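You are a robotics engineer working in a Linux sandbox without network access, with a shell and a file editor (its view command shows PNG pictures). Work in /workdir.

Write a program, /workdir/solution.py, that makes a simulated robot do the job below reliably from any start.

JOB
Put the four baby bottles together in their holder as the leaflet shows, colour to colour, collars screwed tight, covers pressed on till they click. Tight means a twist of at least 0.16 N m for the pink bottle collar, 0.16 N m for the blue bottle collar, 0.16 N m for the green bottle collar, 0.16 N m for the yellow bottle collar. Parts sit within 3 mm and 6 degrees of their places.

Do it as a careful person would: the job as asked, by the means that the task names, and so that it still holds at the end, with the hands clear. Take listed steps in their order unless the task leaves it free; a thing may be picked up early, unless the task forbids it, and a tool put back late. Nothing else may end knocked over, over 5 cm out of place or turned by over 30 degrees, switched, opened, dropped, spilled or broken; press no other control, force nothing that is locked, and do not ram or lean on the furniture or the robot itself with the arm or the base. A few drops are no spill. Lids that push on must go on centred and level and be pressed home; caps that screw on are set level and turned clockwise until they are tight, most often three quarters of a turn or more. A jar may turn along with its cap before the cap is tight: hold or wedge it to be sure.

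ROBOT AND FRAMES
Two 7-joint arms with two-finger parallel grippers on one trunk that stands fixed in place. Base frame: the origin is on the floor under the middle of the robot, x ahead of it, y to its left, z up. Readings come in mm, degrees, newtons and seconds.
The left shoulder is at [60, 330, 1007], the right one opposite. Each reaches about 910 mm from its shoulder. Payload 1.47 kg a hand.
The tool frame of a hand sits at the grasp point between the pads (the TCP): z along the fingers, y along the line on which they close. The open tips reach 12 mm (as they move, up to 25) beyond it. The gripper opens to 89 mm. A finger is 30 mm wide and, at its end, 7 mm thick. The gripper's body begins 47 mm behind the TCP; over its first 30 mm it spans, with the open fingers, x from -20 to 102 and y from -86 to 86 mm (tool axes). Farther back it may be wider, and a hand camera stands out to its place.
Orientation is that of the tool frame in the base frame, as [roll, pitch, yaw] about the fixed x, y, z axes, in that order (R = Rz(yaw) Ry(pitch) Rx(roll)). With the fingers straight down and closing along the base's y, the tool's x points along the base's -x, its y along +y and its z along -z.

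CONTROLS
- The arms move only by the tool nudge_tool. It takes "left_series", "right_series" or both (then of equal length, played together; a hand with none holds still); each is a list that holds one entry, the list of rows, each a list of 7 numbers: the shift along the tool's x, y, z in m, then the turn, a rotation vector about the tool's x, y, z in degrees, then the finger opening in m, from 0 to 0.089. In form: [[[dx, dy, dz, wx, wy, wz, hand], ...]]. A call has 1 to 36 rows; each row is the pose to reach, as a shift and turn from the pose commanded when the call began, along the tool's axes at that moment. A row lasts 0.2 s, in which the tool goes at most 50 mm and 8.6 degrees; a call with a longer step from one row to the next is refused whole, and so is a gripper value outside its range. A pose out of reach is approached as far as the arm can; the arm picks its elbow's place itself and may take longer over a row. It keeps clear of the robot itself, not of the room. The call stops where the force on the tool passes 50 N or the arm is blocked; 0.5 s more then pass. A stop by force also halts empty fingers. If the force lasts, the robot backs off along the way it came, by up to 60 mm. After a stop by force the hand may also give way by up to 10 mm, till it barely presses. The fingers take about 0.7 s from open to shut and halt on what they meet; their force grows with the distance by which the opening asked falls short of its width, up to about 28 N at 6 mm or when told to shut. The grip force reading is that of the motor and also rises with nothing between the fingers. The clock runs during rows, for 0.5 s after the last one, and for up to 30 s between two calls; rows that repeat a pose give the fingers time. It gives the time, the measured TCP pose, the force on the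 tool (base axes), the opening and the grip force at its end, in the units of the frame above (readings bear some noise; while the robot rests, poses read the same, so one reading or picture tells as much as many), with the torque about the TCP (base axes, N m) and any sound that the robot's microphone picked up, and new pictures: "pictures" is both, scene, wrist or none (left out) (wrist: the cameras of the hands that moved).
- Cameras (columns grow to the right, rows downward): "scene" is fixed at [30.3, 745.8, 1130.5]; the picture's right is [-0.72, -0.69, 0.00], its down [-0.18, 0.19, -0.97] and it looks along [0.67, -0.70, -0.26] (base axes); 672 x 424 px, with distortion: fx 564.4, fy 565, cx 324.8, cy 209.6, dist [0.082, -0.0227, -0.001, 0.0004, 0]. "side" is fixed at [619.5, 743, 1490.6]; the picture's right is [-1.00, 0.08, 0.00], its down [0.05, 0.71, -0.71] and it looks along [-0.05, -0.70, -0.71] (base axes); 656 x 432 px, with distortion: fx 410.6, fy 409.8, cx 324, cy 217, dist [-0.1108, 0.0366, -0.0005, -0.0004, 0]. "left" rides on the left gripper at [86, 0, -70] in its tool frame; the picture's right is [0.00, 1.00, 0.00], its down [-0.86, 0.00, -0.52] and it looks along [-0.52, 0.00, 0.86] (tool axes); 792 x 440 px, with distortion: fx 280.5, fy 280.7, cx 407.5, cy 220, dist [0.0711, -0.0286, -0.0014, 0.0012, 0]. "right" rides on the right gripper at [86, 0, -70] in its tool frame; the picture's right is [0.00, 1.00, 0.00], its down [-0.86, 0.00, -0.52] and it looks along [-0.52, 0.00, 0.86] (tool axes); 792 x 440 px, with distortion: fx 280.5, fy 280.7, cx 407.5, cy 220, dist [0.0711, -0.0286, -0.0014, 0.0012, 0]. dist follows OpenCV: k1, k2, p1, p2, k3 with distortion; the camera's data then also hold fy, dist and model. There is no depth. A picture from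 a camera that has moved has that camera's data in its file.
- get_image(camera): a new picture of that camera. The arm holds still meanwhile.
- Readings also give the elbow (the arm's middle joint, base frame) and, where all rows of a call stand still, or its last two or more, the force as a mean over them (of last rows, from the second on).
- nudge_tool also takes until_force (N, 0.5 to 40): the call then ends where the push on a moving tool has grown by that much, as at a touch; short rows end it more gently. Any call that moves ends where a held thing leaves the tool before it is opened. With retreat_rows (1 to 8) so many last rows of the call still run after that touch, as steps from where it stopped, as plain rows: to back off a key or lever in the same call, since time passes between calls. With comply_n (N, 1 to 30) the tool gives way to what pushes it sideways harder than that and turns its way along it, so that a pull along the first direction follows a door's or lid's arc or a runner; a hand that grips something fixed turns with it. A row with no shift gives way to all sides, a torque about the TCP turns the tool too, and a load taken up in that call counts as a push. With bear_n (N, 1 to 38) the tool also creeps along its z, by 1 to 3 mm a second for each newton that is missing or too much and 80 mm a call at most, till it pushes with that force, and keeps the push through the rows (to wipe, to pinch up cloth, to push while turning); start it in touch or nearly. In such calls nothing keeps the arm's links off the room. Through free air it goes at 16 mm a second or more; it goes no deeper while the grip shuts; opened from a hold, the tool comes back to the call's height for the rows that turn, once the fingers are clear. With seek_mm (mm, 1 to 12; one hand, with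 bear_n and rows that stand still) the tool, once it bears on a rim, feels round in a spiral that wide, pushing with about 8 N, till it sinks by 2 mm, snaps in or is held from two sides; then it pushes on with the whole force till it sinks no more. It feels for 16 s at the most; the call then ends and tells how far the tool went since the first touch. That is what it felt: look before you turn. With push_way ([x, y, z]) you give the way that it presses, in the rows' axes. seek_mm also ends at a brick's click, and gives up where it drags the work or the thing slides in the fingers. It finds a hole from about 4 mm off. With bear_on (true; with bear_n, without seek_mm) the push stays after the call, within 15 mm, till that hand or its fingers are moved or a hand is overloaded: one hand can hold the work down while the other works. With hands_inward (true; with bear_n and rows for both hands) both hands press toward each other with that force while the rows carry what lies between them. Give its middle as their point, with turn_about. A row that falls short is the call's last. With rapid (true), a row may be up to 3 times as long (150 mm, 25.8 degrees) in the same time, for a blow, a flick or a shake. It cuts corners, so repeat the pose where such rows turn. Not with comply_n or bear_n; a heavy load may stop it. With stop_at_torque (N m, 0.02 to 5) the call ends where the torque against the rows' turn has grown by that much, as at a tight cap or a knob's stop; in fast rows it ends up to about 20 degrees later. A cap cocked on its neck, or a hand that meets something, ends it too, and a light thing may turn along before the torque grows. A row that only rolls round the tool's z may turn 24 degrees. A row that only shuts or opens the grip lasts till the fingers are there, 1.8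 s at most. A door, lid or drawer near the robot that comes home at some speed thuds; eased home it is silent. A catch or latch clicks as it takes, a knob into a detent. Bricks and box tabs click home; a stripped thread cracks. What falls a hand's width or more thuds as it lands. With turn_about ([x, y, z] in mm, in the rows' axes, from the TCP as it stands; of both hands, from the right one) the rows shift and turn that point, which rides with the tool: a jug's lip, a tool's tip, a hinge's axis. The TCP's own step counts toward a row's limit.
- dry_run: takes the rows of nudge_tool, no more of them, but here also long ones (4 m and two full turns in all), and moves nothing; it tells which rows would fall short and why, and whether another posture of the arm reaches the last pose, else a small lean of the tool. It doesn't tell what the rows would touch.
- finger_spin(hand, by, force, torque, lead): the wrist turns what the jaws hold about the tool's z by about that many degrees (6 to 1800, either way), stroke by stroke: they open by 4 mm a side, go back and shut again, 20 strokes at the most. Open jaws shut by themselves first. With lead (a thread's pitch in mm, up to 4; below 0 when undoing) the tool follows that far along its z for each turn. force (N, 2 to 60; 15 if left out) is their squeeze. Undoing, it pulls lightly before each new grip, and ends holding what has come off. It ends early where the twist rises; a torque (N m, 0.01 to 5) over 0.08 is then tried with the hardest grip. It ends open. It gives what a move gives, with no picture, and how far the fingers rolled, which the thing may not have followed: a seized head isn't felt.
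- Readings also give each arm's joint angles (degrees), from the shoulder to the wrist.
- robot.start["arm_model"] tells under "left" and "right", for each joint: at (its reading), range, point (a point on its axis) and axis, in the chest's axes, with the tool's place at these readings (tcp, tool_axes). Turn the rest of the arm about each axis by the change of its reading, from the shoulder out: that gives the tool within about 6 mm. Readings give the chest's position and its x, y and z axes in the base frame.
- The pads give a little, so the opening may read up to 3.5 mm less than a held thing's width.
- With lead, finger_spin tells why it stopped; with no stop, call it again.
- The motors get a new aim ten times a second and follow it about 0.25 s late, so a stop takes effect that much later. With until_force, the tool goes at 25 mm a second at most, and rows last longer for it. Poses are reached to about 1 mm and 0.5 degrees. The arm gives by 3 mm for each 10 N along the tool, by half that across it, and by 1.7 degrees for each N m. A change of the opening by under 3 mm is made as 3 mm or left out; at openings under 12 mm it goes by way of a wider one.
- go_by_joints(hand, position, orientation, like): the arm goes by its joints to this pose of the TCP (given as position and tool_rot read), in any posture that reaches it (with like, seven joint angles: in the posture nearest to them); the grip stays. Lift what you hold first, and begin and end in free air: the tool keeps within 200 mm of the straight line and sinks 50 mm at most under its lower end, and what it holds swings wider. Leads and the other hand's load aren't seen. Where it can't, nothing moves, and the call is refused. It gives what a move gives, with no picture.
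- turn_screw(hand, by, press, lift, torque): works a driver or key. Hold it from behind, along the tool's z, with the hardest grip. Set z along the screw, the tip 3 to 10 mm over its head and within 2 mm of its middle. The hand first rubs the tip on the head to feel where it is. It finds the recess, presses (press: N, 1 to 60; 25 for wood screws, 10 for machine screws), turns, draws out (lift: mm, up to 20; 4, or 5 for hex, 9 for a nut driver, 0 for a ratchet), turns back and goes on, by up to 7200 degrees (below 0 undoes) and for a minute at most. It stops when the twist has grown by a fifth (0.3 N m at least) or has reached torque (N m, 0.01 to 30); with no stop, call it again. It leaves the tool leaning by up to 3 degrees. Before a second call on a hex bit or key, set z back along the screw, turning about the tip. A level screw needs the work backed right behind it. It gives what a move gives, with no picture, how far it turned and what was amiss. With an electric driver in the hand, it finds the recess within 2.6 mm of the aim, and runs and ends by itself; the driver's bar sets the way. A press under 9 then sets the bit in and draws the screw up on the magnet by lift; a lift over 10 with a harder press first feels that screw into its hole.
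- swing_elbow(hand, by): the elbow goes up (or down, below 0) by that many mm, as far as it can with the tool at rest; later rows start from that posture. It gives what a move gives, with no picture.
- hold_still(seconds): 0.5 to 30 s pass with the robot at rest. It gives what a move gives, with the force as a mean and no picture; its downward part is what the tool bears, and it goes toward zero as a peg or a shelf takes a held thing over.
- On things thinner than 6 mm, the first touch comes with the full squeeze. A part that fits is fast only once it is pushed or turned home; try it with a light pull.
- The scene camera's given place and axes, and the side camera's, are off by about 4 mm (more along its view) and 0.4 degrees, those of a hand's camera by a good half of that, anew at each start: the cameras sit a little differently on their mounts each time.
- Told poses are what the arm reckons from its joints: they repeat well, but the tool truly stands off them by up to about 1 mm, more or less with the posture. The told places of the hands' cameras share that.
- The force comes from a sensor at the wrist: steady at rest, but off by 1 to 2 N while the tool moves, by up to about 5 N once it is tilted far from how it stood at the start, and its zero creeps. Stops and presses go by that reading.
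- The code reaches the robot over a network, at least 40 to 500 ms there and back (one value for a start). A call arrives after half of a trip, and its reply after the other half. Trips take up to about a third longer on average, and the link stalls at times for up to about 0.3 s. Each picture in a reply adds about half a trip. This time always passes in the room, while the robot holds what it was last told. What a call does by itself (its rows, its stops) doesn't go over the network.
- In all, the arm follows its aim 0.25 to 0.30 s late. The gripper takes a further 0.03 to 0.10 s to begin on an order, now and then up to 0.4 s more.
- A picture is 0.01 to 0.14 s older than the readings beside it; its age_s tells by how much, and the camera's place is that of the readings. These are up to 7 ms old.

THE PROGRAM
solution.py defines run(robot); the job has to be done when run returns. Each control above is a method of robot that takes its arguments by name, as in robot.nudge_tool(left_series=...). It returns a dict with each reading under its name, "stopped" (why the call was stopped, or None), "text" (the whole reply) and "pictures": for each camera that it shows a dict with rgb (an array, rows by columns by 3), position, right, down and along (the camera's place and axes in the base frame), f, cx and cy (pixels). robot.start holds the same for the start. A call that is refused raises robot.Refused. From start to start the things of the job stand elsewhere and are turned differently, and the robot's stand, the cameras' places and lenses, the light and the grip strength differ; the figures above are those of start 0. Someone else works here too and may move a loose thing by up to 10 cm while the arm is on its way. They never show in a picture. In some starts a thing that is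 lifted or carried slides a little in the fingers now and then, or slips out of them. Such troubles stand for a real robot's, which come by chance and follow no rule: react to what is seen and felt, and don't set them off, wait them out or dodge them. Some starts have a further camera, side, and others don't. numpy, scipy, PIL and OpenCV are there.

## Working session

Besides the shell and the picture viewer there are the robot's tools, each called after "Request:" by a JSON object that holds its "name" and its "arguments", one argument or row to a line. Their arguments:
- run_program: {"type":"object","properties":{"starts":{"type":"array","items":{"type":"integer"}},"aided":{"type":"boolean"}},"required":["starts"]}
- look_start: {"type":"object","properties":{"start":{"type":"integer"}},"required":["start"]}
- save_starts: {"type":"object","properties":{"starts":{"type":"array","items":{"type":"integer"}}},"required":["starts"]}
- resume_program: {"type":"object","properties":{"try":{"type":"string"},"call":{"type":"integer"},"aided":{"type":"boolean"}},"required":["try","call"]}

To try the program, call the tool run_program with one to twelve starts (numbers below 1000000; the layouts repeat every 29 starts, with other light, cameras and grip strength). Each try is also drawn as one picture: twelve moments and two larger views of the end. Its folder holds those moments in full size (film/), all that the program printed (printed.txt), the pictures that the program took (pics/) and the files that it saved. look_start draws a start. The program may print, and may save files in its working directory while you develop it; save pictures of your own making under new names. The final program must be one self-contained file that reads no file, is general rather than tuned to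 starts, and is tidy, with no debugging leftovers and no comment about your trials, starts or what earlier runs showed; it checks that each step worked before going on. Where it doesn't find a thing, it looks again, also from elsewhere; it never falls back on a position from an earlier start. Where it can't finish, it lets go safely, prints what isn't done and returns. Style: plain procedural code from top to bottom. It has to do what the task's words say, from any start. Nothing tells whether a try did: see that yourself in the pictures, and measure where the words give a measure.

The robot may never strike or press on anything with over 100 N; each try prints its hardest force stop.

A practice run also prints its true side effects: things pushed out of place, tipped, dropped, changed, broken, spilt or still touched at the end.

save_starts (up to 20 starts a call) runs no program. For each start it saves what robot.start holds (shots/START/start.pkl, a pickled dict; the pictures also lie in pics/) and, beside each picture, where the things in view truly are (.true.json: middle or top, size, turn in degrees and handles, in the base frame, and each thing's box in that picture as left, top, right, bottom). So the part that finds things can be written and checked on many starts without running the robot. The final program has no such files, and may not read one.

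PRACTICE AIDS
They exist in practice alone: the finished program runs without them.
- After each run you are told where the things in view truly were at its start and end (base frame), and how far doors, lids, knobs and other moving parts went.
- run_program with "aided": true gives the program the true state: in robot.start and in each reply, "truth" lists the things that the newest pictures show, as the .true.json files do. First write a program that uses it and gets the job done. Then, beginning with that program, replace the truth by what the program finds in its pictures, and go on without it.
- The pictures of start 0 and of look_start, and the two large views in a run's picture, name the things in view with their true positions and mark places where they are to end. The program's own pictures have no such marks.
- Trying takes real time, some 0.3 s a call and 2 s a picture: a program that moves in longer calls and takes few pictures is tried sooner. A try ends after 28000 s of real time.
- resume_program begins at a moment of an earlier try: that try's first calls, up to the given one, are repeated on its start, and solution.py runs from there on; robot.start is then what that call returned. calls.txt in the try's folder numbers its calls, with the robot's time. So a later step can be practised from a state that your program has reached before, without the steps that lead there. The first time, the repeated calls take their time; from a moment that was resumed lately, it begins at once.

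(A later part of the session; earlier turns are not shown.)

```bash
cd /workdir; ls runs/004_start0 runs/004_start0/pics; grep -v "^\[{" runs/004_start0/printed.txt | cut -c1-330; cat runs/004_start0/calls.txt | cut -c1-200 | head -8; python3 - <<'E'
import ast
for l in open('runs/004_start0/printed.txt'):
    if l.startswith('[{'):
        print([t['name'] for t in ast.literal_eval(l)])
E
cat > tmp/mont.py <<'E'
import sys, cv2, numpy as np
# mont.py out cols scale [crop l,t,r,b] files...
out, cols, sc = sys.argv[1], int(sys.argv[2]), float(sys.argv[3])
fs = sys.argv[4:]
crop=None
if ',' in fs[0] and not fs[0].endswith('png'):
    crop=list(map(int,fs[0].split(','))); fs=fs[1:]
ims=[]
for f in fs:
    a=cv2.imread(f)
    if crop: a=a[crop[1]:crop[3],crop[0]:crop[2]]
    a=cv2.resize(a,None,fx=sc,fy=sc,interpolation=cv2.INTER_CUBIC if sc>1 else cv2.INTER_AREA)
    cv2.putText(a,f.split('/')[-1][:-4],(3,12),0,0.45,(0,255,255),1)
    ims.append(a)
H=max(a.shape[0] for a in ims);W=max(a.shape[1] for a in ims)
rows=-(-len(ims)//cols)
o=np.zeros((rows*H,cols*W,3),np.uint8)
for i,a in enumerate(ims): o[i//cols*H:i//cols*H+a.shape[0],i%cols*W:i%cols*W+a.shape[1]]=a
cv2.imwrite(out,o)
E
python3 tmp/mont.py tmp/a.png 2 1 $(ls runs/004_start0/pics/*.png | grep -v 000_ | head -8)
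python3 tmp/mont.py tmp/b.png 2 1 $(ls runs/004_start0/pics/*.png | grep -v 000_ | tail -n +9)
```

```text
runs/004_start0:
calls.txt
film
film.png
pics
printed.txt
solution.py

runs/004_start0/pics:
000_left.json
000_left.png
000_right.json
000_right.png
000_scene.json
000_scene.png
000_side.json
000_side.png
001_left.json
001_left.png
002_left.json
002_left.png
003_left.json
003_left.png
005_left.json
005_left.png
006_left.json
006_left.png
007_left.json
007_left.png
009_left.json
009_left.png
012_left.json
012_left.png
014_left.json
014_left.png
016_right.json
016_right.png
018_right.json
018_right.png
019_right.json
019_right.png
021_right.json
021_right.png
021_scene.json
021_scene.png
['stopped', 'text', 'time_s', 'left_position', 'left_tool_rot', 'left_ft_force', 'left_ft_torque', 'left_finger_gap', 'left_grip_force', 'left_joint angles', 'left_elbow', 'right_position', 'right_tool_rot', 'right_ft_force', 'right_ft_torque', 'right_finger_gap', 'right_grip_force', 'right_joint angles', 'right_elbow', 'chest p
 t 2.1 left [680.1, 129.7, 980.2] [179.9, 34.6, 179.9] F [0.3, -0.2, -0.9] T [0.02, -0.04, 0.02] gap 88.8 0.0 J [149.7, -27.0, -121.9, 104.6, -58.9, 38.8, -121.1] stop None
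      ["left joints allow a turn about the tool's z of: [60.0, -300.0]"]
time_s: 2.1
left_position: [680.1, 129.7, 980.2]
left_tool_rot: [179.9, 34.6, 179.9]
left_ft_force: [0.3, -0.2, -0.9]
left_ft_torque: [0.02, -0.04, 0.02]
left_finger_gap: 88.8
left_grip_force: 0.0
left_joint angles: [149.7, -27.0, -121.9, 104.6, -58.9, 38.8, -121.1]
left_elbow: [219.1, 371.0, 1254.9]
right_position: [433.5, -160.3, 996.6]
right_tool_rot: [180.0, 0.0, -180.0]
right_ft_force: [0.2, -0.5, 0.0]
right_ft_torque: [0.09, 0.03, 0.0]
right_finger_gap: 88.8
right_grip_force: 0.0
right_joint angles: [83.2, -21.3, -52.0, 124.5, -17.7, 70.0, -140.6]
right_elbow: [92.0, -410.0, 1292.0]
left joints allow a turn about the tool's z of: [60.0, -300.0]
chest position: [-0.0, -0.0, 1007.1]
chest axes: [[1.0, -0.0001, 0.0], [0.0001, 1.0, 0.0], [0.0, 0.0, 1.0]]
 t 4.2 left [730.3, 198.5, 959.9] [179.9, 30.1, 179.9] F [0.2, -0.1, -0.6] T [0.01, -0.01, 0.0] gap 88.8 0.1 J [147.7, -36.6, -123.9, 94.9, -55.9, 42.7, -134.0] stop None
      ["left joints allow a turn about the tool's z of: [40.0, -320.0]"]
 t 5.7 left [730.2, 60.0, 959.5] [179.8, 30.0, -179.9] F [0.6, 0.2, -0.6] T [-0.02, 0.04, -0.01] gap 88.8 0.1 J [170.0, -43.7, -128.9, 80.3, -60.3, 52.6, -123.9] stop None
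      ["left joints allow a turn about the tool's z of: [50.0, -300.0]"]
 t 7.1 left [699.1, 119.2, 899.9] [-179.9, 10.2, 180.0] F [0.1, 0.2, -0.6] T [-0.02, 0.01, 0.01] gap 88.8 0.1 J [163.6, -50.0, -124.3, 77.3, -48.4, 66.1, -136.9] stop None
      ["left joints allow a turn about the tool's z of: [40.0, -320.0]"]
 t 9.0 left [700.6, 120.0, 829.8] [-180.0, 10.2, 180.0] F [0.2, -0.2, -0.1] T [0.02, 0.02, 0.0] gap 88.8 0.1 J [163.6, -55.4, -126.7, 80.4, -53.7, 59.7, -133.7] stop None
      ["left joints allow a turn about the tool's z of: [40.0, -310.0]"]
 t 10.9 left [641.2, 139.0, 815.4] [-180.0, 10.2, 180.0] F [0.4, -0.1, -0.4] T [0.0, 0.04, 0.0] gap 88.8 0.0 J [154.6, -47.0, -125.3, 99.6, -54.1, 51.2, -128.3] stop None
      ["left joints allow a turn about the tool's z of: [50.0, -310.0]"]
 t 12.2 left [549.8, 139.2, 800.3] [-180.0, 10.3, -180.0] F [0.2, 0.0, -0.2] T [0.0, 0.02, 0.0] gap 88.8 0.0 J [146.5, -36.3, -121.5, 120.7, -55.6, 41.6, -119.4] stop None
      ["left joints allow a turn about the tool's z of: [60.0, -310.0]"]
 t 16.9 left [626.3, 323.1, 875.1] [-180.0, -0.1, 179.9] F [0.1, -0.4, -0.1] T [0.06, 0.01, 0.01] gap 88.8 0.1 J [130.3, -42.6, -115.8, 98.7, -41.7, 66.3, -153.3] stop None
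      ["left joints allow a turn about the tool's z of: [30.0, -350.0]"]
 t 18.5 left [559.6, 323.1, 875.1] [180.0, 30.2, -180.0] F [0.4, -0.7, -0.8] T [0.07, -0.01, 0.05] gap 88.8 0.1 J [98.4, -14.5, -104.0, 140.6, -59.5, 10.6, -133.2] stop None
      ["left joints allow a turn about the tool's z of: [50.0, -350.0]"]
 t 22.6 right [699.8, -150.3, 899.5] [-179.7, 14.9, -164.8] F [-0.1, -0.5, 0.0] T [0.06, -0.03, 0.02] gap 88.8 0.0 J [9.3, 31.1, 8.0, 90.7, -6.5, 43.7, -175.4] stop None
      ["right joints allow a turn about the tool's z of: [360.0, -20.0]"]
 t 23.8 right [719.9, -118.6, 849.5] [-180.0, 19.8, -164.9] F [-0.1, 0.1, 0.2] T [-0.02, -0.01, 0.0] gap 88.8 0.1 J [9.9, 38.2, 9.8, 90.2, -12.2, 32.7, -169.3] stop None
      ["right joints allow a turn about the tool's z of: [360.0, -30.0]"]
 t 25.6 right [559.9, -99.8, 820.3] [179.9, 10.3, -165.0] F [0.4, 0.3, 0.4] T [-0.03, 0.05, 0.0] gap 88.8 0.0 J [12.0, 21.3, 13.3, 119.1, -12.5, 30.5, -160.7] stop None
      ["right joints allow a turn about the tool's z of: [360.0, -40.0]"]
 t 29.3 right [704.7, -12.4, 900.2] [-179.6, 2.1, -157.2] F [-0.3, 0.0, 0.1] T [0.0, -0.05, 0.01] gap 88.8 0.0 J [23.3, 65.4, 12.7, 27.4, -12.1, 85.7, -173.7] stop None
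      ['right hand out of reach, approached as far as the arm can: row 5 (row 5: joint 7 at its end (1 is at the shoulder); short by 7.0 mm and 0.0 degrees)', "right joints allow a turn about the tool's z of: [360.0, 0.0]"]
 t 30.3 right [704.5, -12.5, 899.8] [-179.6, 2.0, -157.2] F [-0.3, -0.1, 0.1] T [0.01, -0.04, 0.0] gap 88.8 0.1 J [23.3, 65.4, 12.7, 27.5, -12.1, 85.7, -173.7] stop None
      ["right joints allow a turn about the tool's z of: [360.0, 0.0]"]
 t 31.2 right [704.6, -12.5, 899.9] [-179.6, 2.0, -157.2] F [-0.2, -0.1, 0.1] T [0.02, -0.04, 0.01] gap 88.8 0.0 J [23.3, 65.4, 12.7, 27.5, -12.1, 85.7, -173.7] stop None
      ["right joints allow a turn about the tool's z of: [360.0, 0.0]"]
 t 32.1 right [704.6, -12.5, 899.9] [-179.6, 2.0, -157.2] F [-0.4, -0.1, 0.2] T [0.01, -0.05, 0.01] gap 88.8 0.1 J [23.3, 65.4, 12.7, 27.5, -12.1, 85.7, -173.7] stop None
      ["right joints allow a turn about the tool's z of: [360.0, 0.0]"]
1 2.1 s nudge_tool
2 4.2 s nudge_tool
3 5.7 s nudge_tool
4 7.1 s nudge_tool
5 9.0 s nudge_tool
6 10.9 s nudge_tool
7 12.2 s nudge_tool
8 13.5 s nudge_tool
['pink baby bottle', 'vent tube', 'bottle teat', 'blue baby bottle', 'vent tube', 'bottle teat', 'green baby bottle', 'vent tube', 'bottle teat', 'yellow baby bottle', 'vent tube', 'bottle teat', 'pink bottle collar', 'pink teat cover', 'blue bottle collar', 'blue teat cover']
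['pink baby bottle', 'vent tube', 'bottle teat', 'blue baby bottle', 'vent tube', 'bottle teat', 'green baby bottle', 'vent tube', 'bottle teat', 'yellow baby bottle', 'vent tube', 'bottle teat', 'pink bottle collar', 'pink teat cover', 'blue bottle collar', 'blue teat cover']
['pink baby bottle', 'vent tube', 'bottle teat', 'blue baby bottle', 'vent tube', 'bottle teat', 'green baby bottle', 'vent tube', 'bottle teat', 'yellow baby bottle', 'vent tube', 'bottle teat', 'pink bottle collar', 'pink teat cover', 'blue bottle collar', 'blue teat cover']
['pink baby bottle', 'vent tube', 'bottle teat', 'blue baby bottle', 'vent tube', 'bottle teat', 'green baby bottle', 'vent tube', 'bottle teat', 'yellow baby bottle', 'vent tube', 'bottle teat', 'pink bottle collar', 'pink teat cover', 'blue bottle collar', 'blue teat cover']
['pink baby bottle', 'vent tube', 'bottle teat', 'blue baby bottle', 'vent tube', 'bottle teat', 'green baby bottle', 'vent tube', 'bottle teat', 'yellow baby bottle', 'vent tube', 'bottle teat', 'pink bottle collar', 'pink teat cover', 'blue bottle collar', 'blue teat cover']
['pink baby bottle', 'vent tube', 'bottle teat', 'blue baby bottle', 'vent tube', 'bottle teat', 'green baby bottle', 'vent tube', 'bottle teat', 'yellow baby bottle', 'vent tube', 'bottle teat', 'pink bottle collar', 'pink teat cover', 'blue bottle collar', 'blue teat cover']
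['pink baby bottle', 'vent tube', 'bottle teat', 'blue baby bottle', 'vent tube', 'bottle teat', 'green baby bottle', 'vent tube', 'bottle teat', 'yellow baby bottle', 'vent tube', 'bottle teat', 'pink bottle collar', 'pink teat cover', 'blue bottle collar', 'blue teat cover']
['pink baby bottle', 'vent tube', 'bottle teat', 'blue baby bottle', 'vent tube', 'bottle teat', 'green baby bottle', 'vent tube', 'bottle teat', 'yellow baby bottle', 'vent tube', 'bottle teat', 'pink bottle collar', 'pink teat cover', 'blue bottle collar', 'blue teat cover']
```

View /workdir/tmp/a.png

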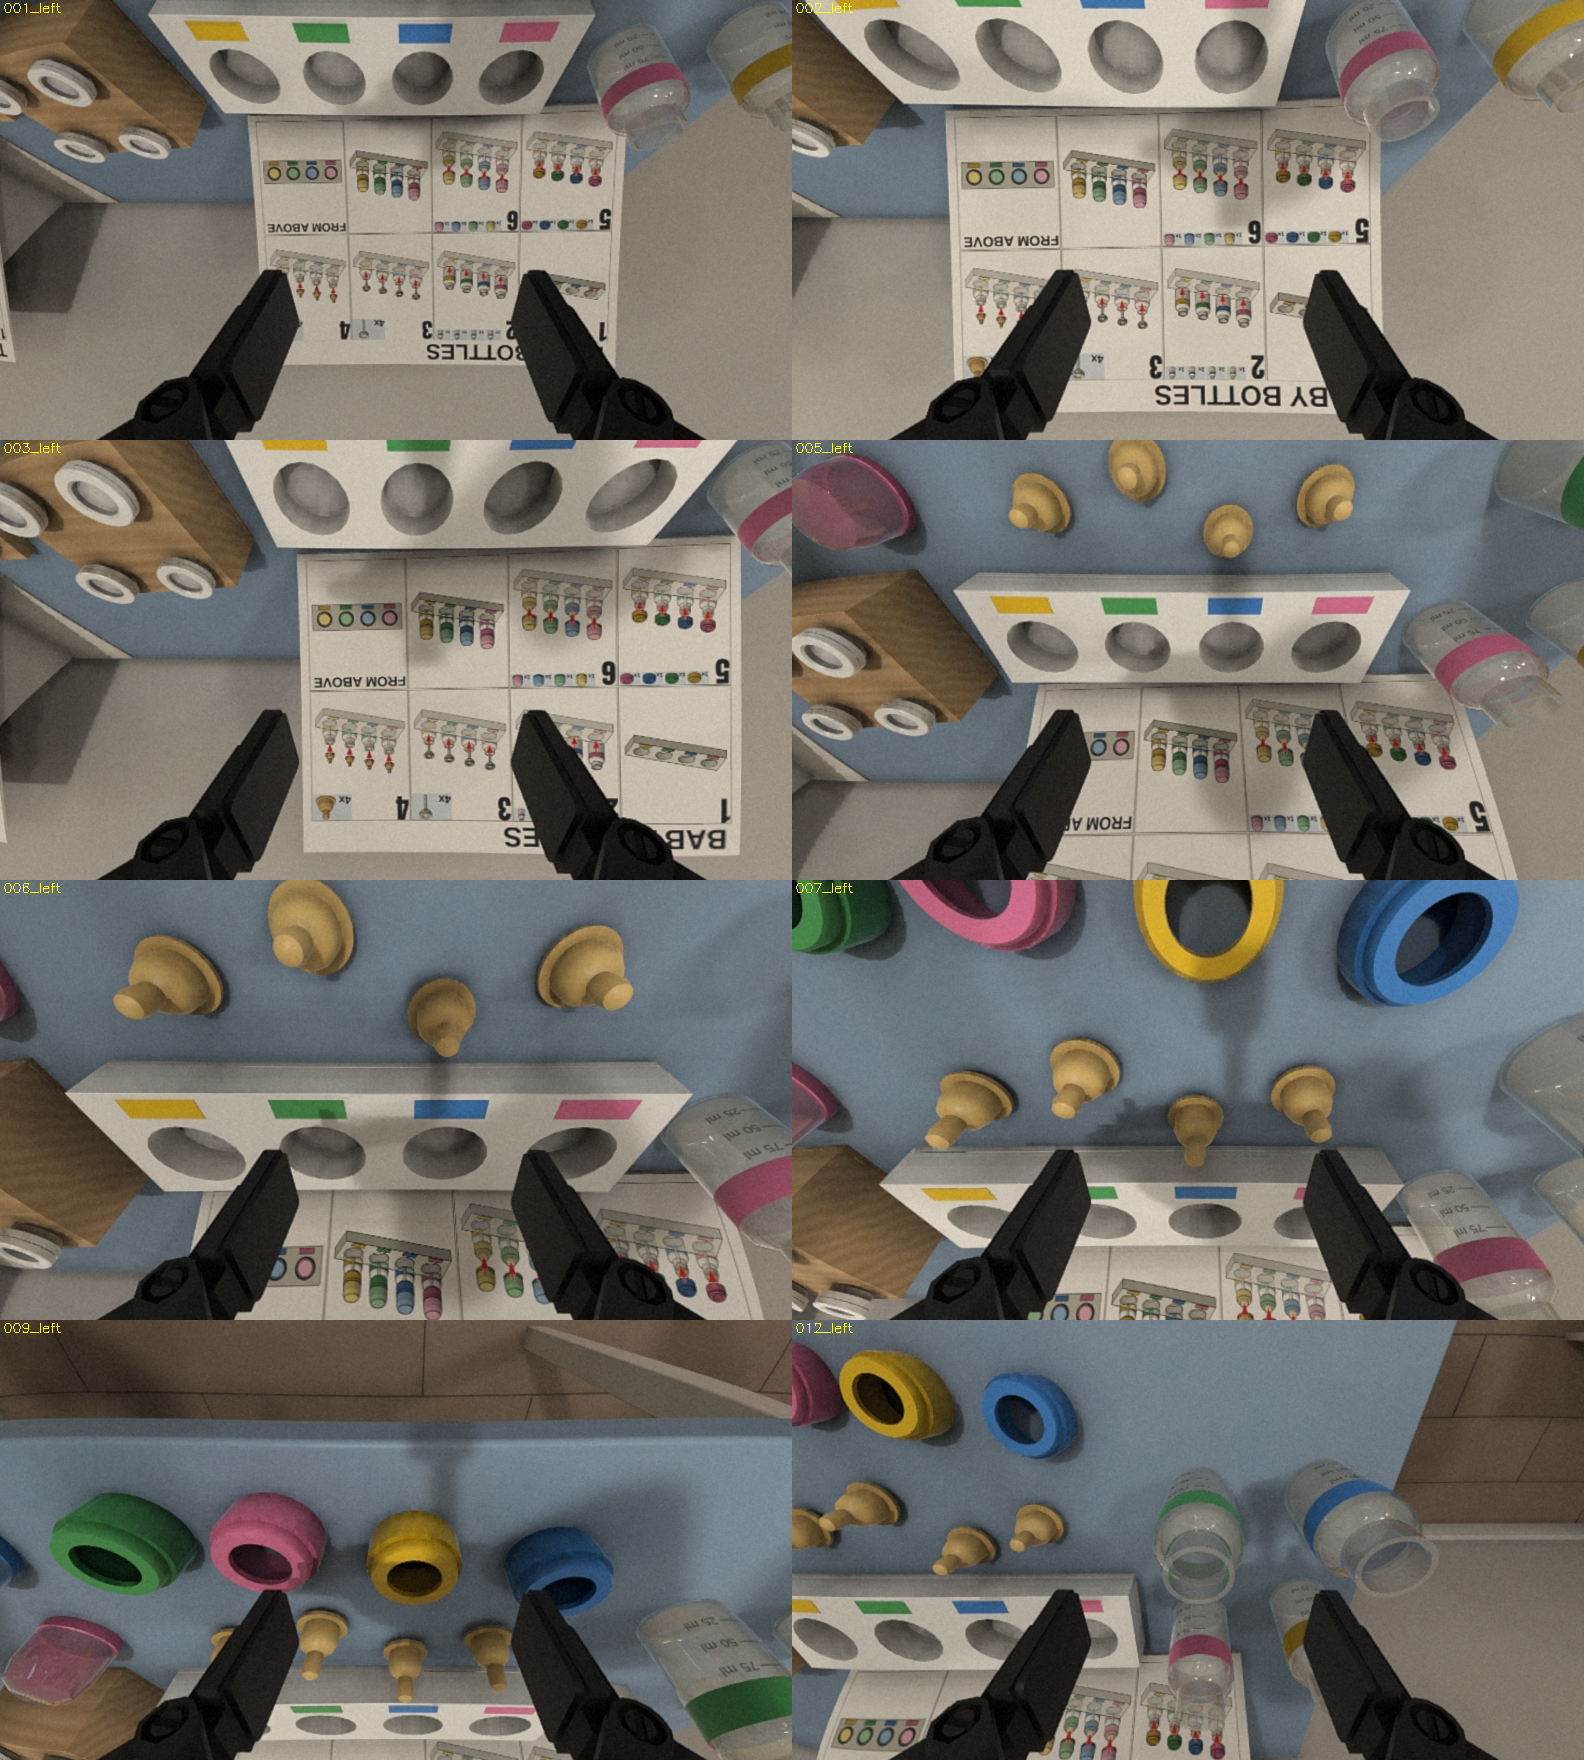

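View /workdir/tmp/b.png

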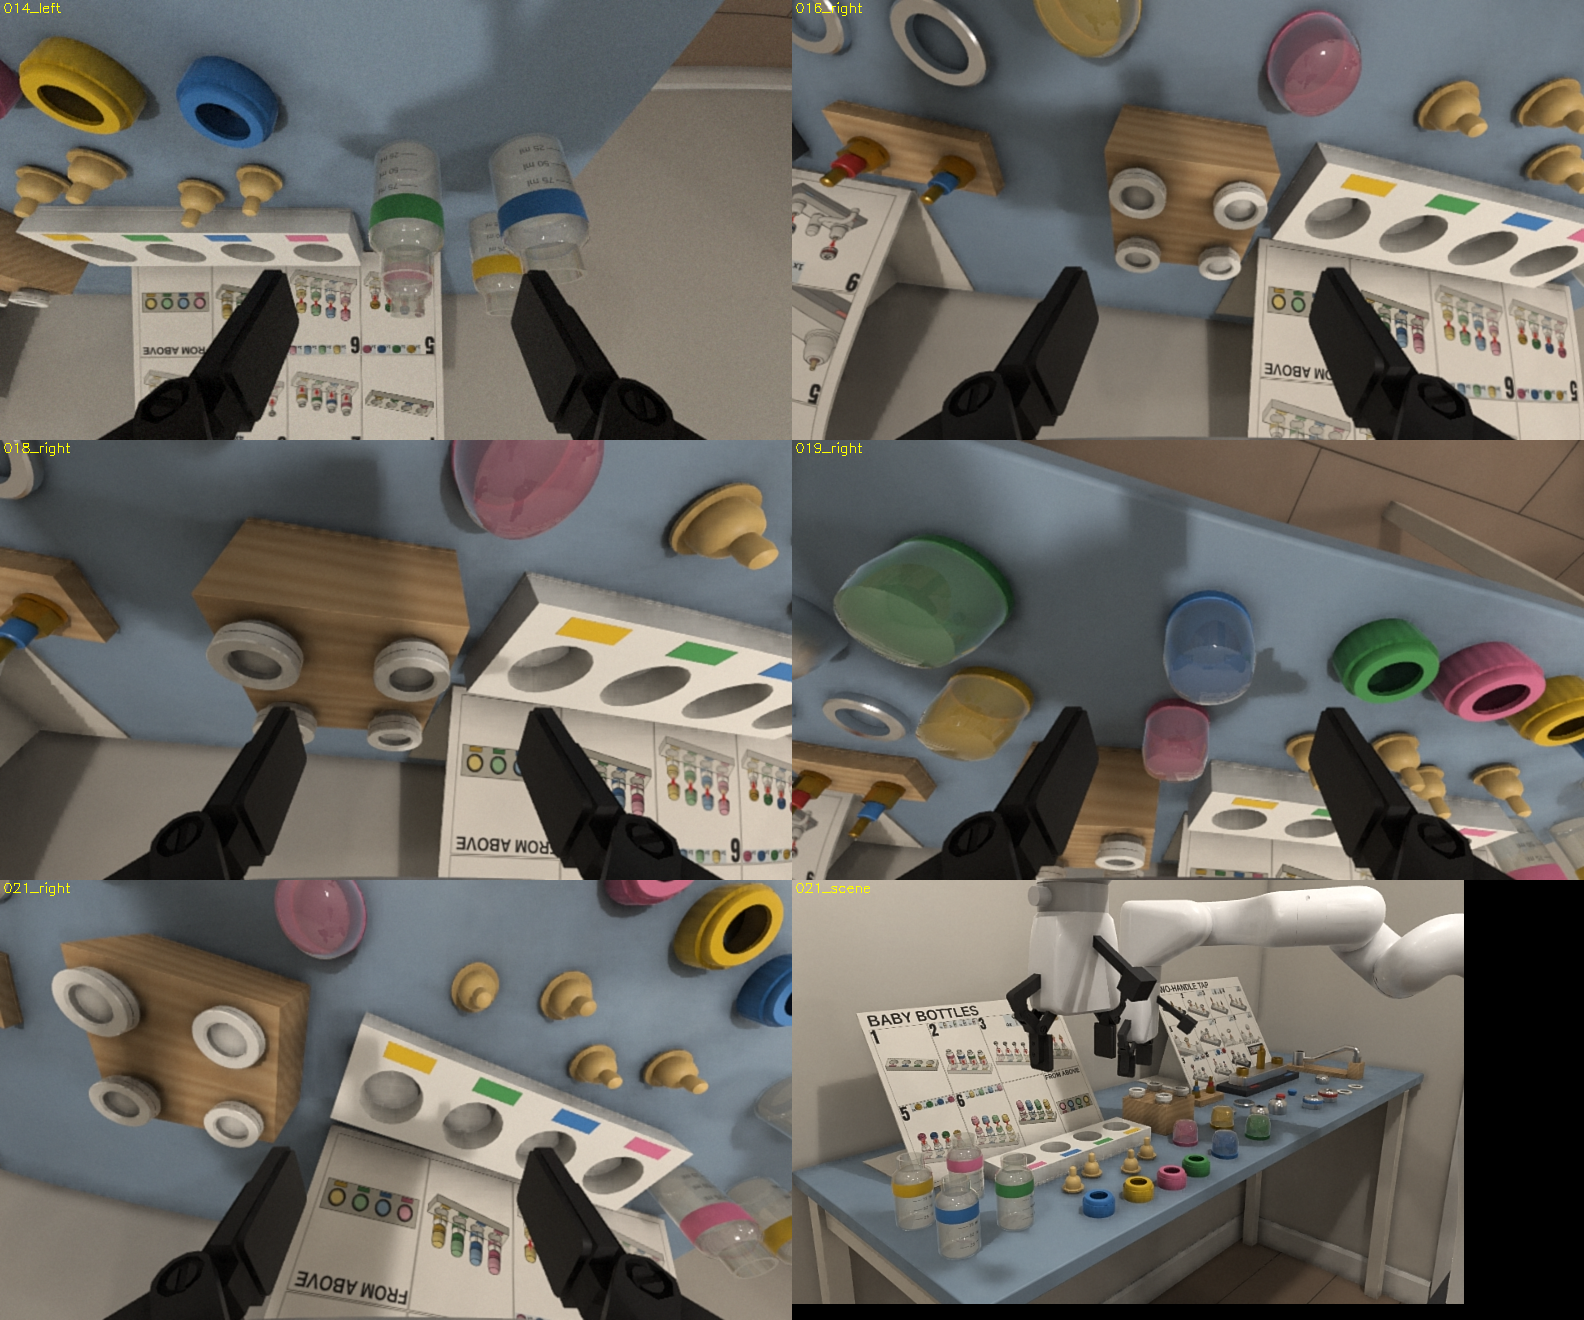

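```bash
cd /workdir; cat > tmp/cam.py <<'E'
import json, cv2, numpy as np
def load(path):
    c=json.load(open(path+'.json'))
    c={k:(np.array(v,float) if isinstance(v,list) else v) for k,v in c.items()}
    c['rgb']=cv2.imread(path+'.png')[:,:,::-1].copy()
    return c
def project(c,P):
    P=np.asarray(P,float)-c['position']
    x,y,z=P@c['right'],P@c['down'],P@c['along']
    x=x/z;y=y/z
    k1,k2,p1,p2,k3=c['dist']
    r=x*x+y*y
    k=1+r*(k1+r*(k2+r*k3))
    return np.stack([c['f']*(x*k+2*p1*x*y+p2*(r+2*x*x))+c['cx'],c['fy']*(y*k+p1*(r+2*y*y)+2*p2*x*y)+c['cy']],-1)
def rays(c,uv):
    uv=np.asarray(uv,float)
    a=(uv[...,0]-c['cx'])/c['f'];b=(uv[...,1]-c['cy'])/c['fy']
    k1,k2,p1,p2,k3=c['dist']
    x,y=a,b
    for _ in range(12):
        r=x*x+y*y;k=1+r*(k1+r*(k2+r*k3))
        x,y=(a-2*p1*x*y-p2*(r+2*x*x))/k,(b-p1*(r+2*y*y)-2*p2*x*y)/k
    return x[...,None]*c['right']+y[...,None]*c['down']+c['along']
def onplane(c,uv,z):
    d=rays(c,uv); return c['position']+d*((z-c['position'][2])/d[...,2])[...,None]
def rect(c,z,x0,x1,y0,y1,s):
    xs=np.arange(x1,x0,-1/s);ys=np.arange(y1,y0,-1/s)
    X,Y=np.meshgrid(xs,ys,indexing='ij')
    uv=project(c,np.stack([X,Y,np.full_like(X,z)],-1)).astype(np.float32)
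    return cv2.remap(c['rgb'],uv[...,0],uv[...,1],cv2.INTER_CUBIC)
def tri(obs):
    A=np.zeros((3,3));b=np.zeros(3)
    for c,uv in obs:
        d=rays(c,uv);d/=np.linalg.norm(d);M=np.eye(3)-np.outer(d,d);A+=M;b+=M@c['position']
    return np.linalg.solve(A,b)
def elev(c,ctr,z0,z1,half,s):
    # view on the upright plane through ctr that faces the camera
    d=np.array([ctr[0],ctr[1]])-c['position'][:2];d/=np.linalg.norm(d);n=np.array([d[1],-d[0]])
    us=np.arange(-half,half,1/s);zs=np.arange(z1,z0,-1/s)
    Z,U=np.meshgrid(zs,us,indexing='ij')
    uv=project(c,np.stack([ctr[0]+U*n[0],ctr[1]+U*n[1],Z],-1)).astype(np.float32)
    return cv2.remap(c['rgb'],uv[...,0],uv[...,1],cv2.INTER_CUBIC)
E
cat > tmp/m.py <<'E'
import sys; sys.path.insert(0,'tmp')
from cam import *
P='runs/004_start0/pics/'
C={n:load(P+n) for n in ['001_left','002_left','003_left','005_left','006_left','007_left','012_left','016_right','018_right','021_right']}
def tags(c):
    hsv=cv2.cvtColor(c['rgb'],cv2.COLOR_RGB2HSV)
    m=((hsv[...,0]>50)&(hsv[...,0]<75)&(hsv[...,1]>90)).astype(np.uint8)
    n,l,st,ce=cv2.connectedComponentsWithStats(m)
    out=[]
    for i in range(1,n):
        if st[i,4]>100:
            ys,xs=np.nonzero(l==i); uv=np.stack([xs,ys],-1)
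            p=onplane(c,uv,765)
            if abs(p.mean(0)[0]-715)<25 and abs(p.mean(0)[1]-70)<40: out.append(ce[i])
    return out
obs=[(c,tags(c)[0]) for n,c in C.items() if tags(c) and n not in('002_left','003_left','007_left')]
p=tri(obs);print(p,[np.round(project(c,p)-uv,1) for c,uv in obs])
z=p[2]
ims=[rect(C[n],z,670,830,-80,290,3) for n in ['005_left','001_left','021_right']]
cv2.imwrite('tmp/a.png',np.vstack(ims)[:,:,::-1])
E
python3 tmp/m.py
```

```text
[708.12428227  65.98755678 770.21835333] [array([ 0.3, -4. ]), array([-2.2, -3.1]), array([ 0.3, -2.5]), array([ 0.7, -2.5]), array([0.1, 3.4]), array([-2.4,  5.2]), array([-1.2,  2.2])]
```

View /workdir/tmp/a.png

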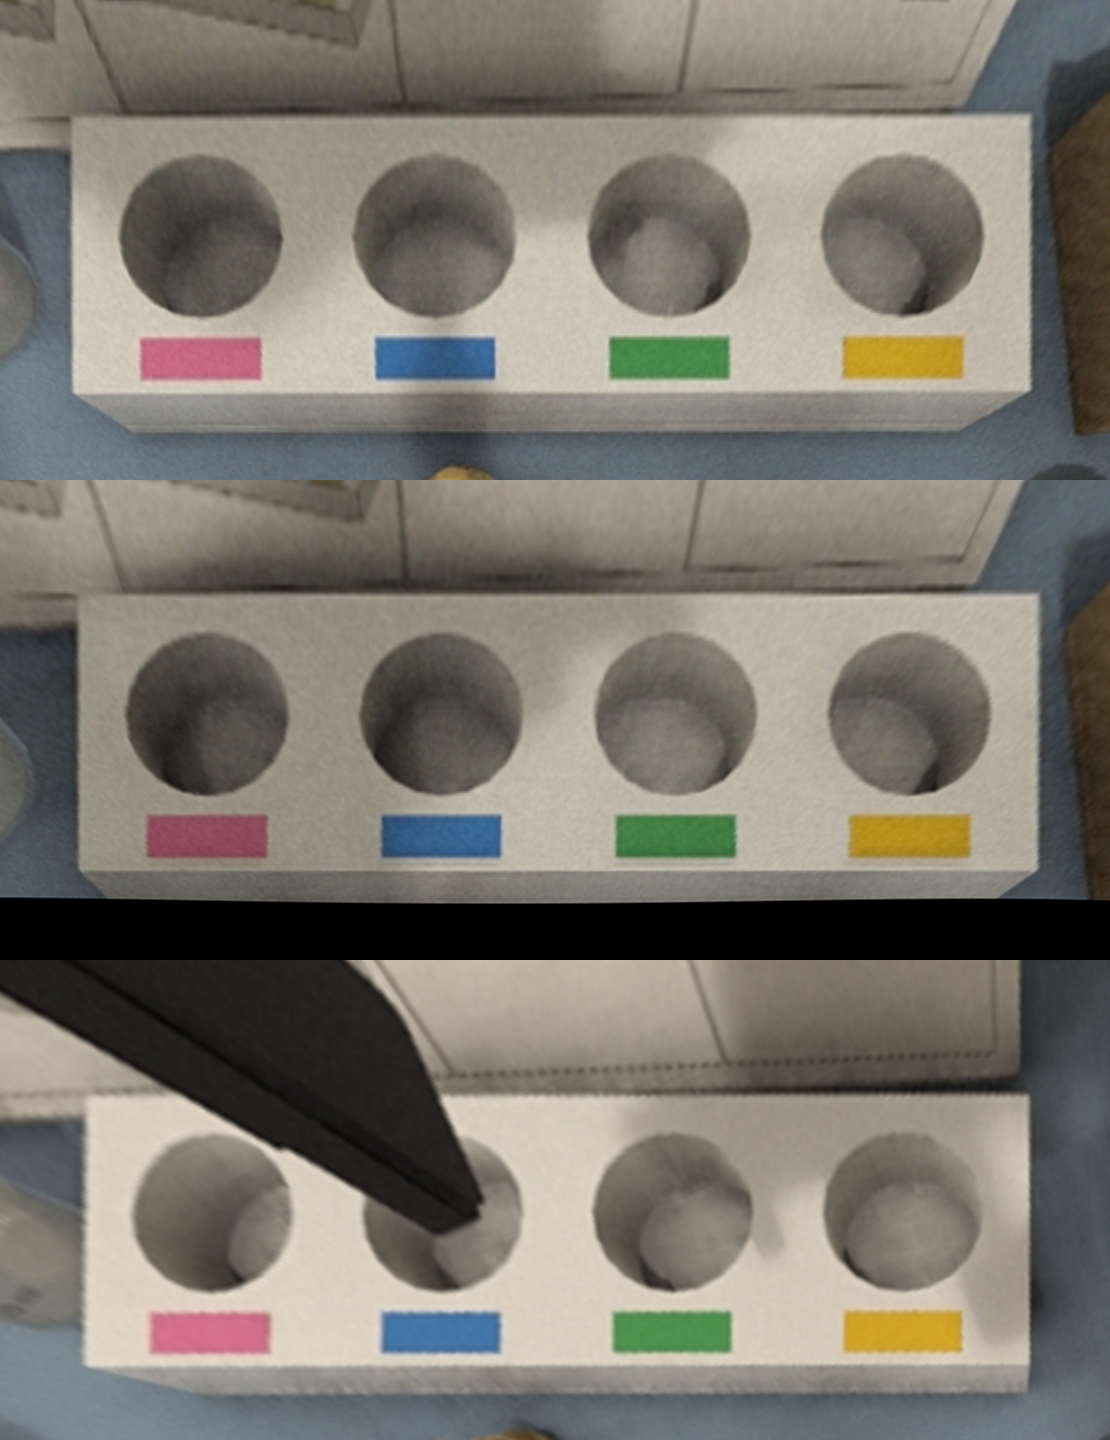

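```bash
cd /workdir; cat > tmp/m.py <<'E'
import sys; sys.path.insert(0,'tmp')
from cam import *
rows=[]
for s in range(29):
    c=load(f'shots/{s}/pics/000_left')
    a=rect(c,770,500,950,-330,480,0.48)
    cv2.putText(a,str(s),(3,14),0,0.5,(255,255,0),1)
    for x in (751,):
        cv2.line(a,(0,int((950-x)*.48)),(20,int((950-x)*.48)),(255,0,0))
    for y in (223,-11):
        cv2.line(a,(int((480-y)*.48),60),(int((480-y)*.48),80),(255,0,0))
    rows.append(a)
rows+= [rows[0]*0]*3
cv2.imwrite('tmp/a.png',np.vstack([np.hstack(rows[i:i+4]) for i in range(0,32,4)])[:,:,::-1])
E
python3 tmp/m.py
```

```text
(no output)
```

View /workdir/tmp/a.png

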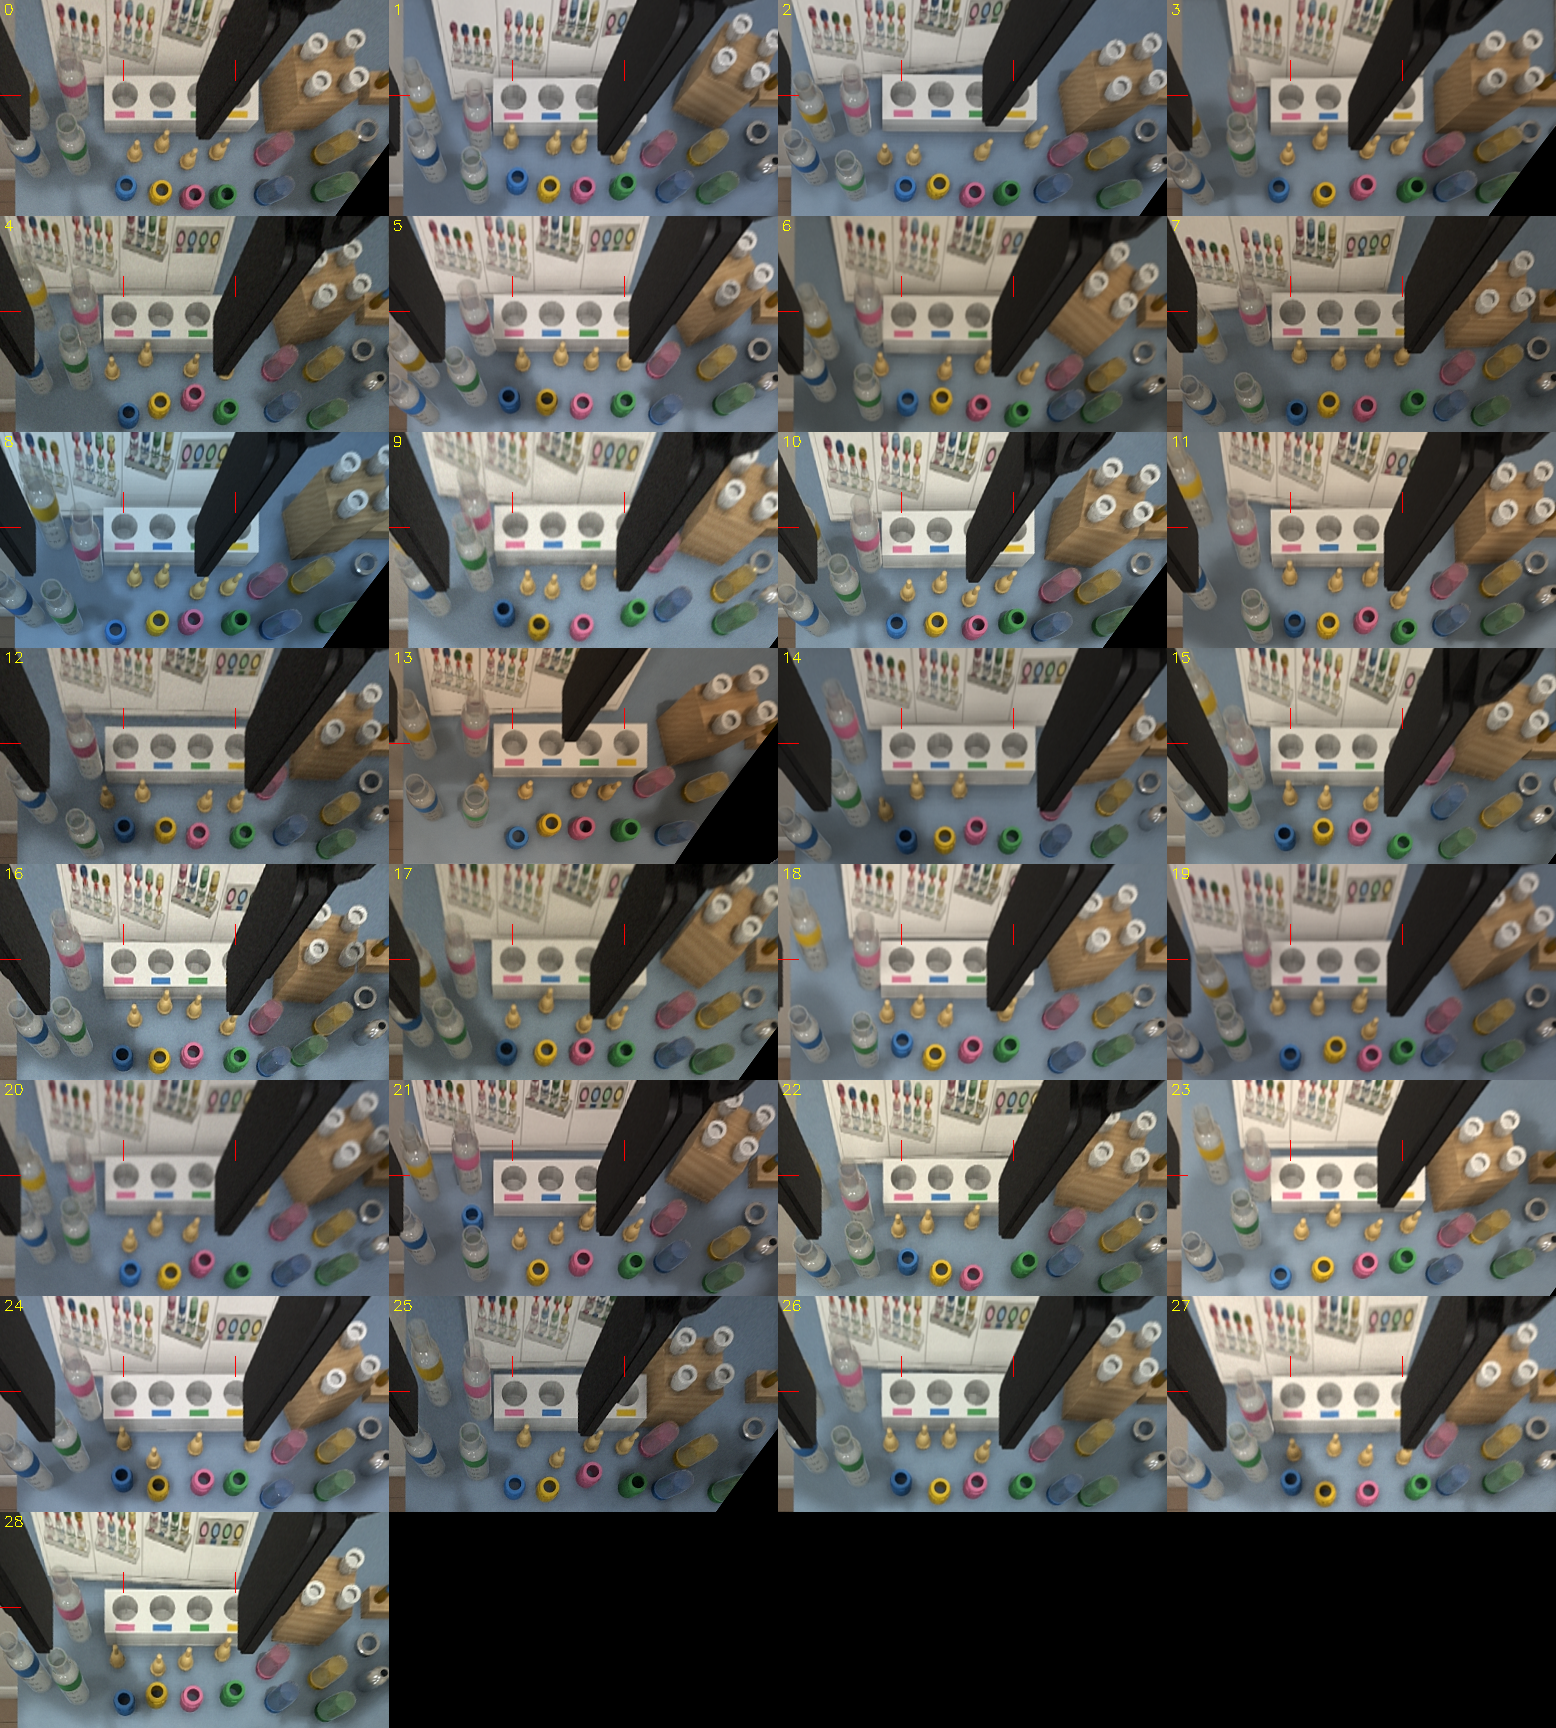

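```bash
cd /workdir
cat > tmp/cal.py <<'E'
import sys; sys.path.insert(0,'tmp')
from cam import *
from scipy.optimize import least_squares
from scipy.spatial.transform import Rotation as Rot
from scipy.ndimage import map_coordinates
def fix(c,m):
    A=np.stack([c['right'],c['down'],c['along']],1)
    u,_,vt=np.linalg.svd(A);A=u@vt
    B=A@Rot.from_rotvec(m[3:6],degrees=True).as_matrix()
    d=dict(c,position=c['position']+A@m[:3],right=B[:,0],down=B[:,1],along=B[:,2])
    if len(m)>6: d.update(f=c['f']*(1+m[6]/100),fy=c['fy']*(1+m[6]/100),cx=c['cx']+m[7],cy=c['cy']+m[8])
    return d
def holder(q):
    x,y,z,yaw,pitch,rad,tw,th,off=q
    P=[];N=[];K=[]
    a=np.linspace(0,2*np.pi,40,endpoint=False)
    for i in range(4):
        cy=(1.5-i)*pitch
        for t in a: P.append([rad*np.cos(t),cy+rad*np.sin(t)]);N.append([np.cos(t),np.sin(t)]);K.append(0)
        for s in (-1,1):
            for t in np.linspace(-.8,.8,8): P.append([-off+s*th,cy+t*tw]);N.append([s,0]);K.append(1)
            for t in np.linspace(-.5,.5,3): P.append([-off+t*th,cy+s*tw]);N.append([0,s]);K.append(1)
    R=Rot.from_euler('z',yaw,degrees=True).as_matrix()
    P=np.c_[P,np.zeros(len(P))]@R.T+[x,y,z];N=np.c_[N,np.zeros(len(N))]@R.T
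    return P,N,np.array(K)
def search(c,P,N,K,reach):
    uv=project(c,P);T=np.cross([0,0,1],N)
    t=project(c,P+.1*T)-uv;n=np.stack([t[:,1],-t[:,0]],1);n/=np.linalg.norm(n,axis=1)[:,None]
    n*=np.sign(((project(c,P+.1*N)-uv)*n).sum(1))[:,None]
    s=np.arange(-reach-2,reach+2.01,.5)
    g=(uv[:,None]+s[None,:,None]*n[:,None]).astype(np.float32)
    im=cv2.GaussianBlur(c['rgb'].astype(np.float32),(0,0),.8)
    v=cv2.remap(im,g[...,0],g[...,1],cv2.INTER_LINEAR).mean(-1)
    d=v[:,2:]-v[:,:-2];s=s[1:-1]
    i=d[:,2:-2].argmax(1)+2;k=np.arange(len(i))
    a,b,e=d[k,i-1],d[k,i],d[k,i+1]
    off=s[i]+.5*np.clip(.5*(a-e)/np.minimum(a-2*b+e,-1e-6),-1,1)
    H,W=im.shape[:2]
    ok=(b>3)&(v.min(1)>38)&(g[...,0].min(1)>0)&(g[...,0].max(1)<W-1)&(g[...,1].min(1)>0)&(g[...,1].max(1)<H-1)&(i>2)&(i<d.shape[1]-3)
    return uv+off[:,None]*n,n,ok
def calib(C,q0,free_dims=False,intr=False,verbose=True):
    names=list(C)
    def unpack(v):
        return v[:9],{'left':v[9:18],'right':v[18:27]},v[27:].reshape(-1,6)
    def cams(v):
        q,m,e=unpack(v)
        return [fix(fix(C[n],m[n.split('_')[1]]),e[i]) for i,n in enumerate(names)]
    v0=np.r_[q0,np.zeros(18+6*len(names))];v=v0.copy()
    ms=[2]*3+[.25]*3+([.5,2,2] if intr else [1e-3]*3)
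    sig=np.r_[[20,20,20,5],[1e-3]+[1 if free_dims else 1e-3]*4,ms,ms,np.tile([.3]*3+[.03]*3,len(names))]
    for reach in (9,5,3,2):
        P,N,K=holder(v[:9]);obs=[search(c,P,N,K,reach) for c in cams(v)]
        def res(v):
            P,N,K=holder(v[:9])
            r=np.concatenate([((project(c,P)-u)*n).sum(1)[ok] for c,(u,n,ok) in zip(cams(v),obs)])
            r=np.sign(r)*np.sqrt(np.log1p((r/(.2*reach))**2))*.2*reach
            return np.r_[r/.7,(v-v0)/sig]
        v=least_squares(res,v,x_scale=sig,max_nfev=8).x
    q,m,e=unpack(v);P,N,K=holder(q)
    if verbose:
        print(q.round(2));print({k:x.round(2) for k,x in m.items()})
        for nm,c,(u,n,ok),ee in zip(names,cams(v),obs,e): print(nm,ok.sum(),np.median(abs(((project(c,P)-u)*n).sum(1)[ok])).round(2),ee.round(2))
    return q,m
if __name__=='__main__':
    np.set_printoptions(suppress=True,linewidth=200)
    P='runs/004_start0/pics/'
    C={n:load(P+n) for n in ['001_left','002_left','003_left','005_left','006_left','007_left','012_left','014_left','016_right','018_right','019_right','021_right']}
    q,m=calib(C,[749,105,770,0,78,27,20,7,41],True)
    q,m=calib(C,[749,105,770,0,78,27,20,7,41],True,True)
E
time python3 tmp/cal.py
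```

```text
[751.36 108.13 770.58   0.21  78.    26.91  20.04   7.03  40.59]
{'left': array([ 3.17,  0.69, -0.11,  0.21,  0.04, -0.11, -0.  , -0.  , -0.  ]), 'right': array([ 0.08,  3.85, -0.13, -0.43, -0.09, -0.16, -0.  , -0.  , -0.  ])}
001_left 243 0.1 [ 0.76  0.09 -0.04 -0.01  0.05  0.  ]
002_left 195 0.13 [ 0.01  0.02  0.17 -0.   -0.    0.01]
003_left 195 0.16 [-0.74 -0.17 -0.63  0.02 -0.03  0.01]
005_left 248 0.09 [-1.06  0.28 -0.14 -0.01 -0.05  0.01]
006_left 227 0.14 [ 0.01  0.53  0.39 -0.02  0.   -0.  ]
007_left 168 0.18 [ 0.58 -0.21  0.11 -0.    0.02 -0.01]
012_left 188 0.12 [ 0.25 -0.07  0.24  0.01  0.02 -0.  ]
014_left 248 0.14 [ 0.26 -0.46 -0.1   0.02 -0.   -0.02]
016_right 234 0.13 [ 0.68  0.3  -0.19 -0.01  0.03 -0.01]
018_right 195 0.11 [-0.5   0.68  0.45 -0.03 -0.03  0.02]
019_right 125 0.18 [-0.29 -0.49  0.19  0.02 -0.02 -0.01]
021_right 239 0.13 [ 0.11 -0.4  -0.45  0.01  0.02 -0.  ]
[751.   108.57 770.43   0.22  78.    26.9   20.06   7.03  40.58]
{'left': array([ 3.09,  0.26,  0.67,  0.3 ,  0.05, -0.12, -0.42, -0.61, -0.58]), 'right': array([-0.13,  3.59,  0.53, -0.23, -0.19, -0.16, -0.5 , -1.38, -1.09])}
001_left 243 0.11 [ 0.74  0.13  0.05 -0.01  0.05  0.  ]
002_left 195 0.13 [ 0.04  0.03  0.17 -0.    0.    0.01]
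003_left 194 0.16 [-0.71 -0.15 -0.59  0.02 -0.03  0.01]
005_left 248 0.09 [-1.06  0.24 -0.07 -0.01 -0.05  0.01]
006_left 227 0.14 [ 0.1   0.53  0.23 -0.02  0.01 -0.  ]
007_left 168 0.2 [ 0.61 -0.2   0.    0.    0.02 -0.01]
012_left 188 0.14 [ 0.16 -0.1   0.31  0.01  0.02 -0.  ]
014_left 248 0.13 [ 0.18 -0.48 -0.09  0.02 -0.01 -0.02]
016_right 234 0.12 [ 0.62  0.28 -0.16 -0.01  0.03 -0.01]
018_right 195 0.11 [-0.39  0.66  0.35 -0.03 -0.03  0.02]
019_right 126 0.17 [-0.32 -0.48  0.18  0.02 -0.02 -0.  ]
021_right 239 0.14 [ 0.09 -0.38 -0.36  0.01  0.02 -0.01]
real	0m21.615s
user	0m23.490s
sys	0m0.452s
```

```bash
cd /workdir; cat > tmp/m.py <<'E'
import sys; sys.path.insert(0,'tmp')
from cal import *
P='runs/004_start0/pics/'
M={'left': [ 3.17,  0.69, -0.11,  0.21,  0.04, -0.11], 'right': [ 0.08,  3.85, -0.13, -0.43, -0.09, -0.16]}
def L(n): return fix(load(P+n),np.array(M[n.split('_')[1]]))
def view(n,ctr,z0,z1,half,s):
    a=elev(L(n),ctr,z0,z1,half,s).copy()
    for z in range(int(z0//10*10),int(z1),10):
        y=int((z1-z)*s);cv2.line(a,(0,y),(12,y),(255,255,0));cv2.putText(a,str(z),(14,y+4),0,.35,(255,255,0))
    for u in range(-30,31,10):
        x=int((half+u)*s);cv2.line(a,(x,0),(x,10),(255,255,0))
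    return a
r1=np.hstack([view('009_left',(666,138),715,805,32,6),view('009_left',(548,73),705,795,32,6),view('019_right',(647,-97),715,805,32,6),view('019_right',(721,-119),760,850,32,6)])
r2=np.hstack([view('014_left',(626,323),710,860,32,6),view('014_left',(621,414),710,860,32,6),view('012_left',(748,324),710,860,32,6),view('018_right',(721,-119),710,860,32,6)])
cv2.imwrite('tmp/a.png',np.vstack([r1,r2])[:,:,::-1])
E
python3 tmp/m.py
```

```text
(no output)
```

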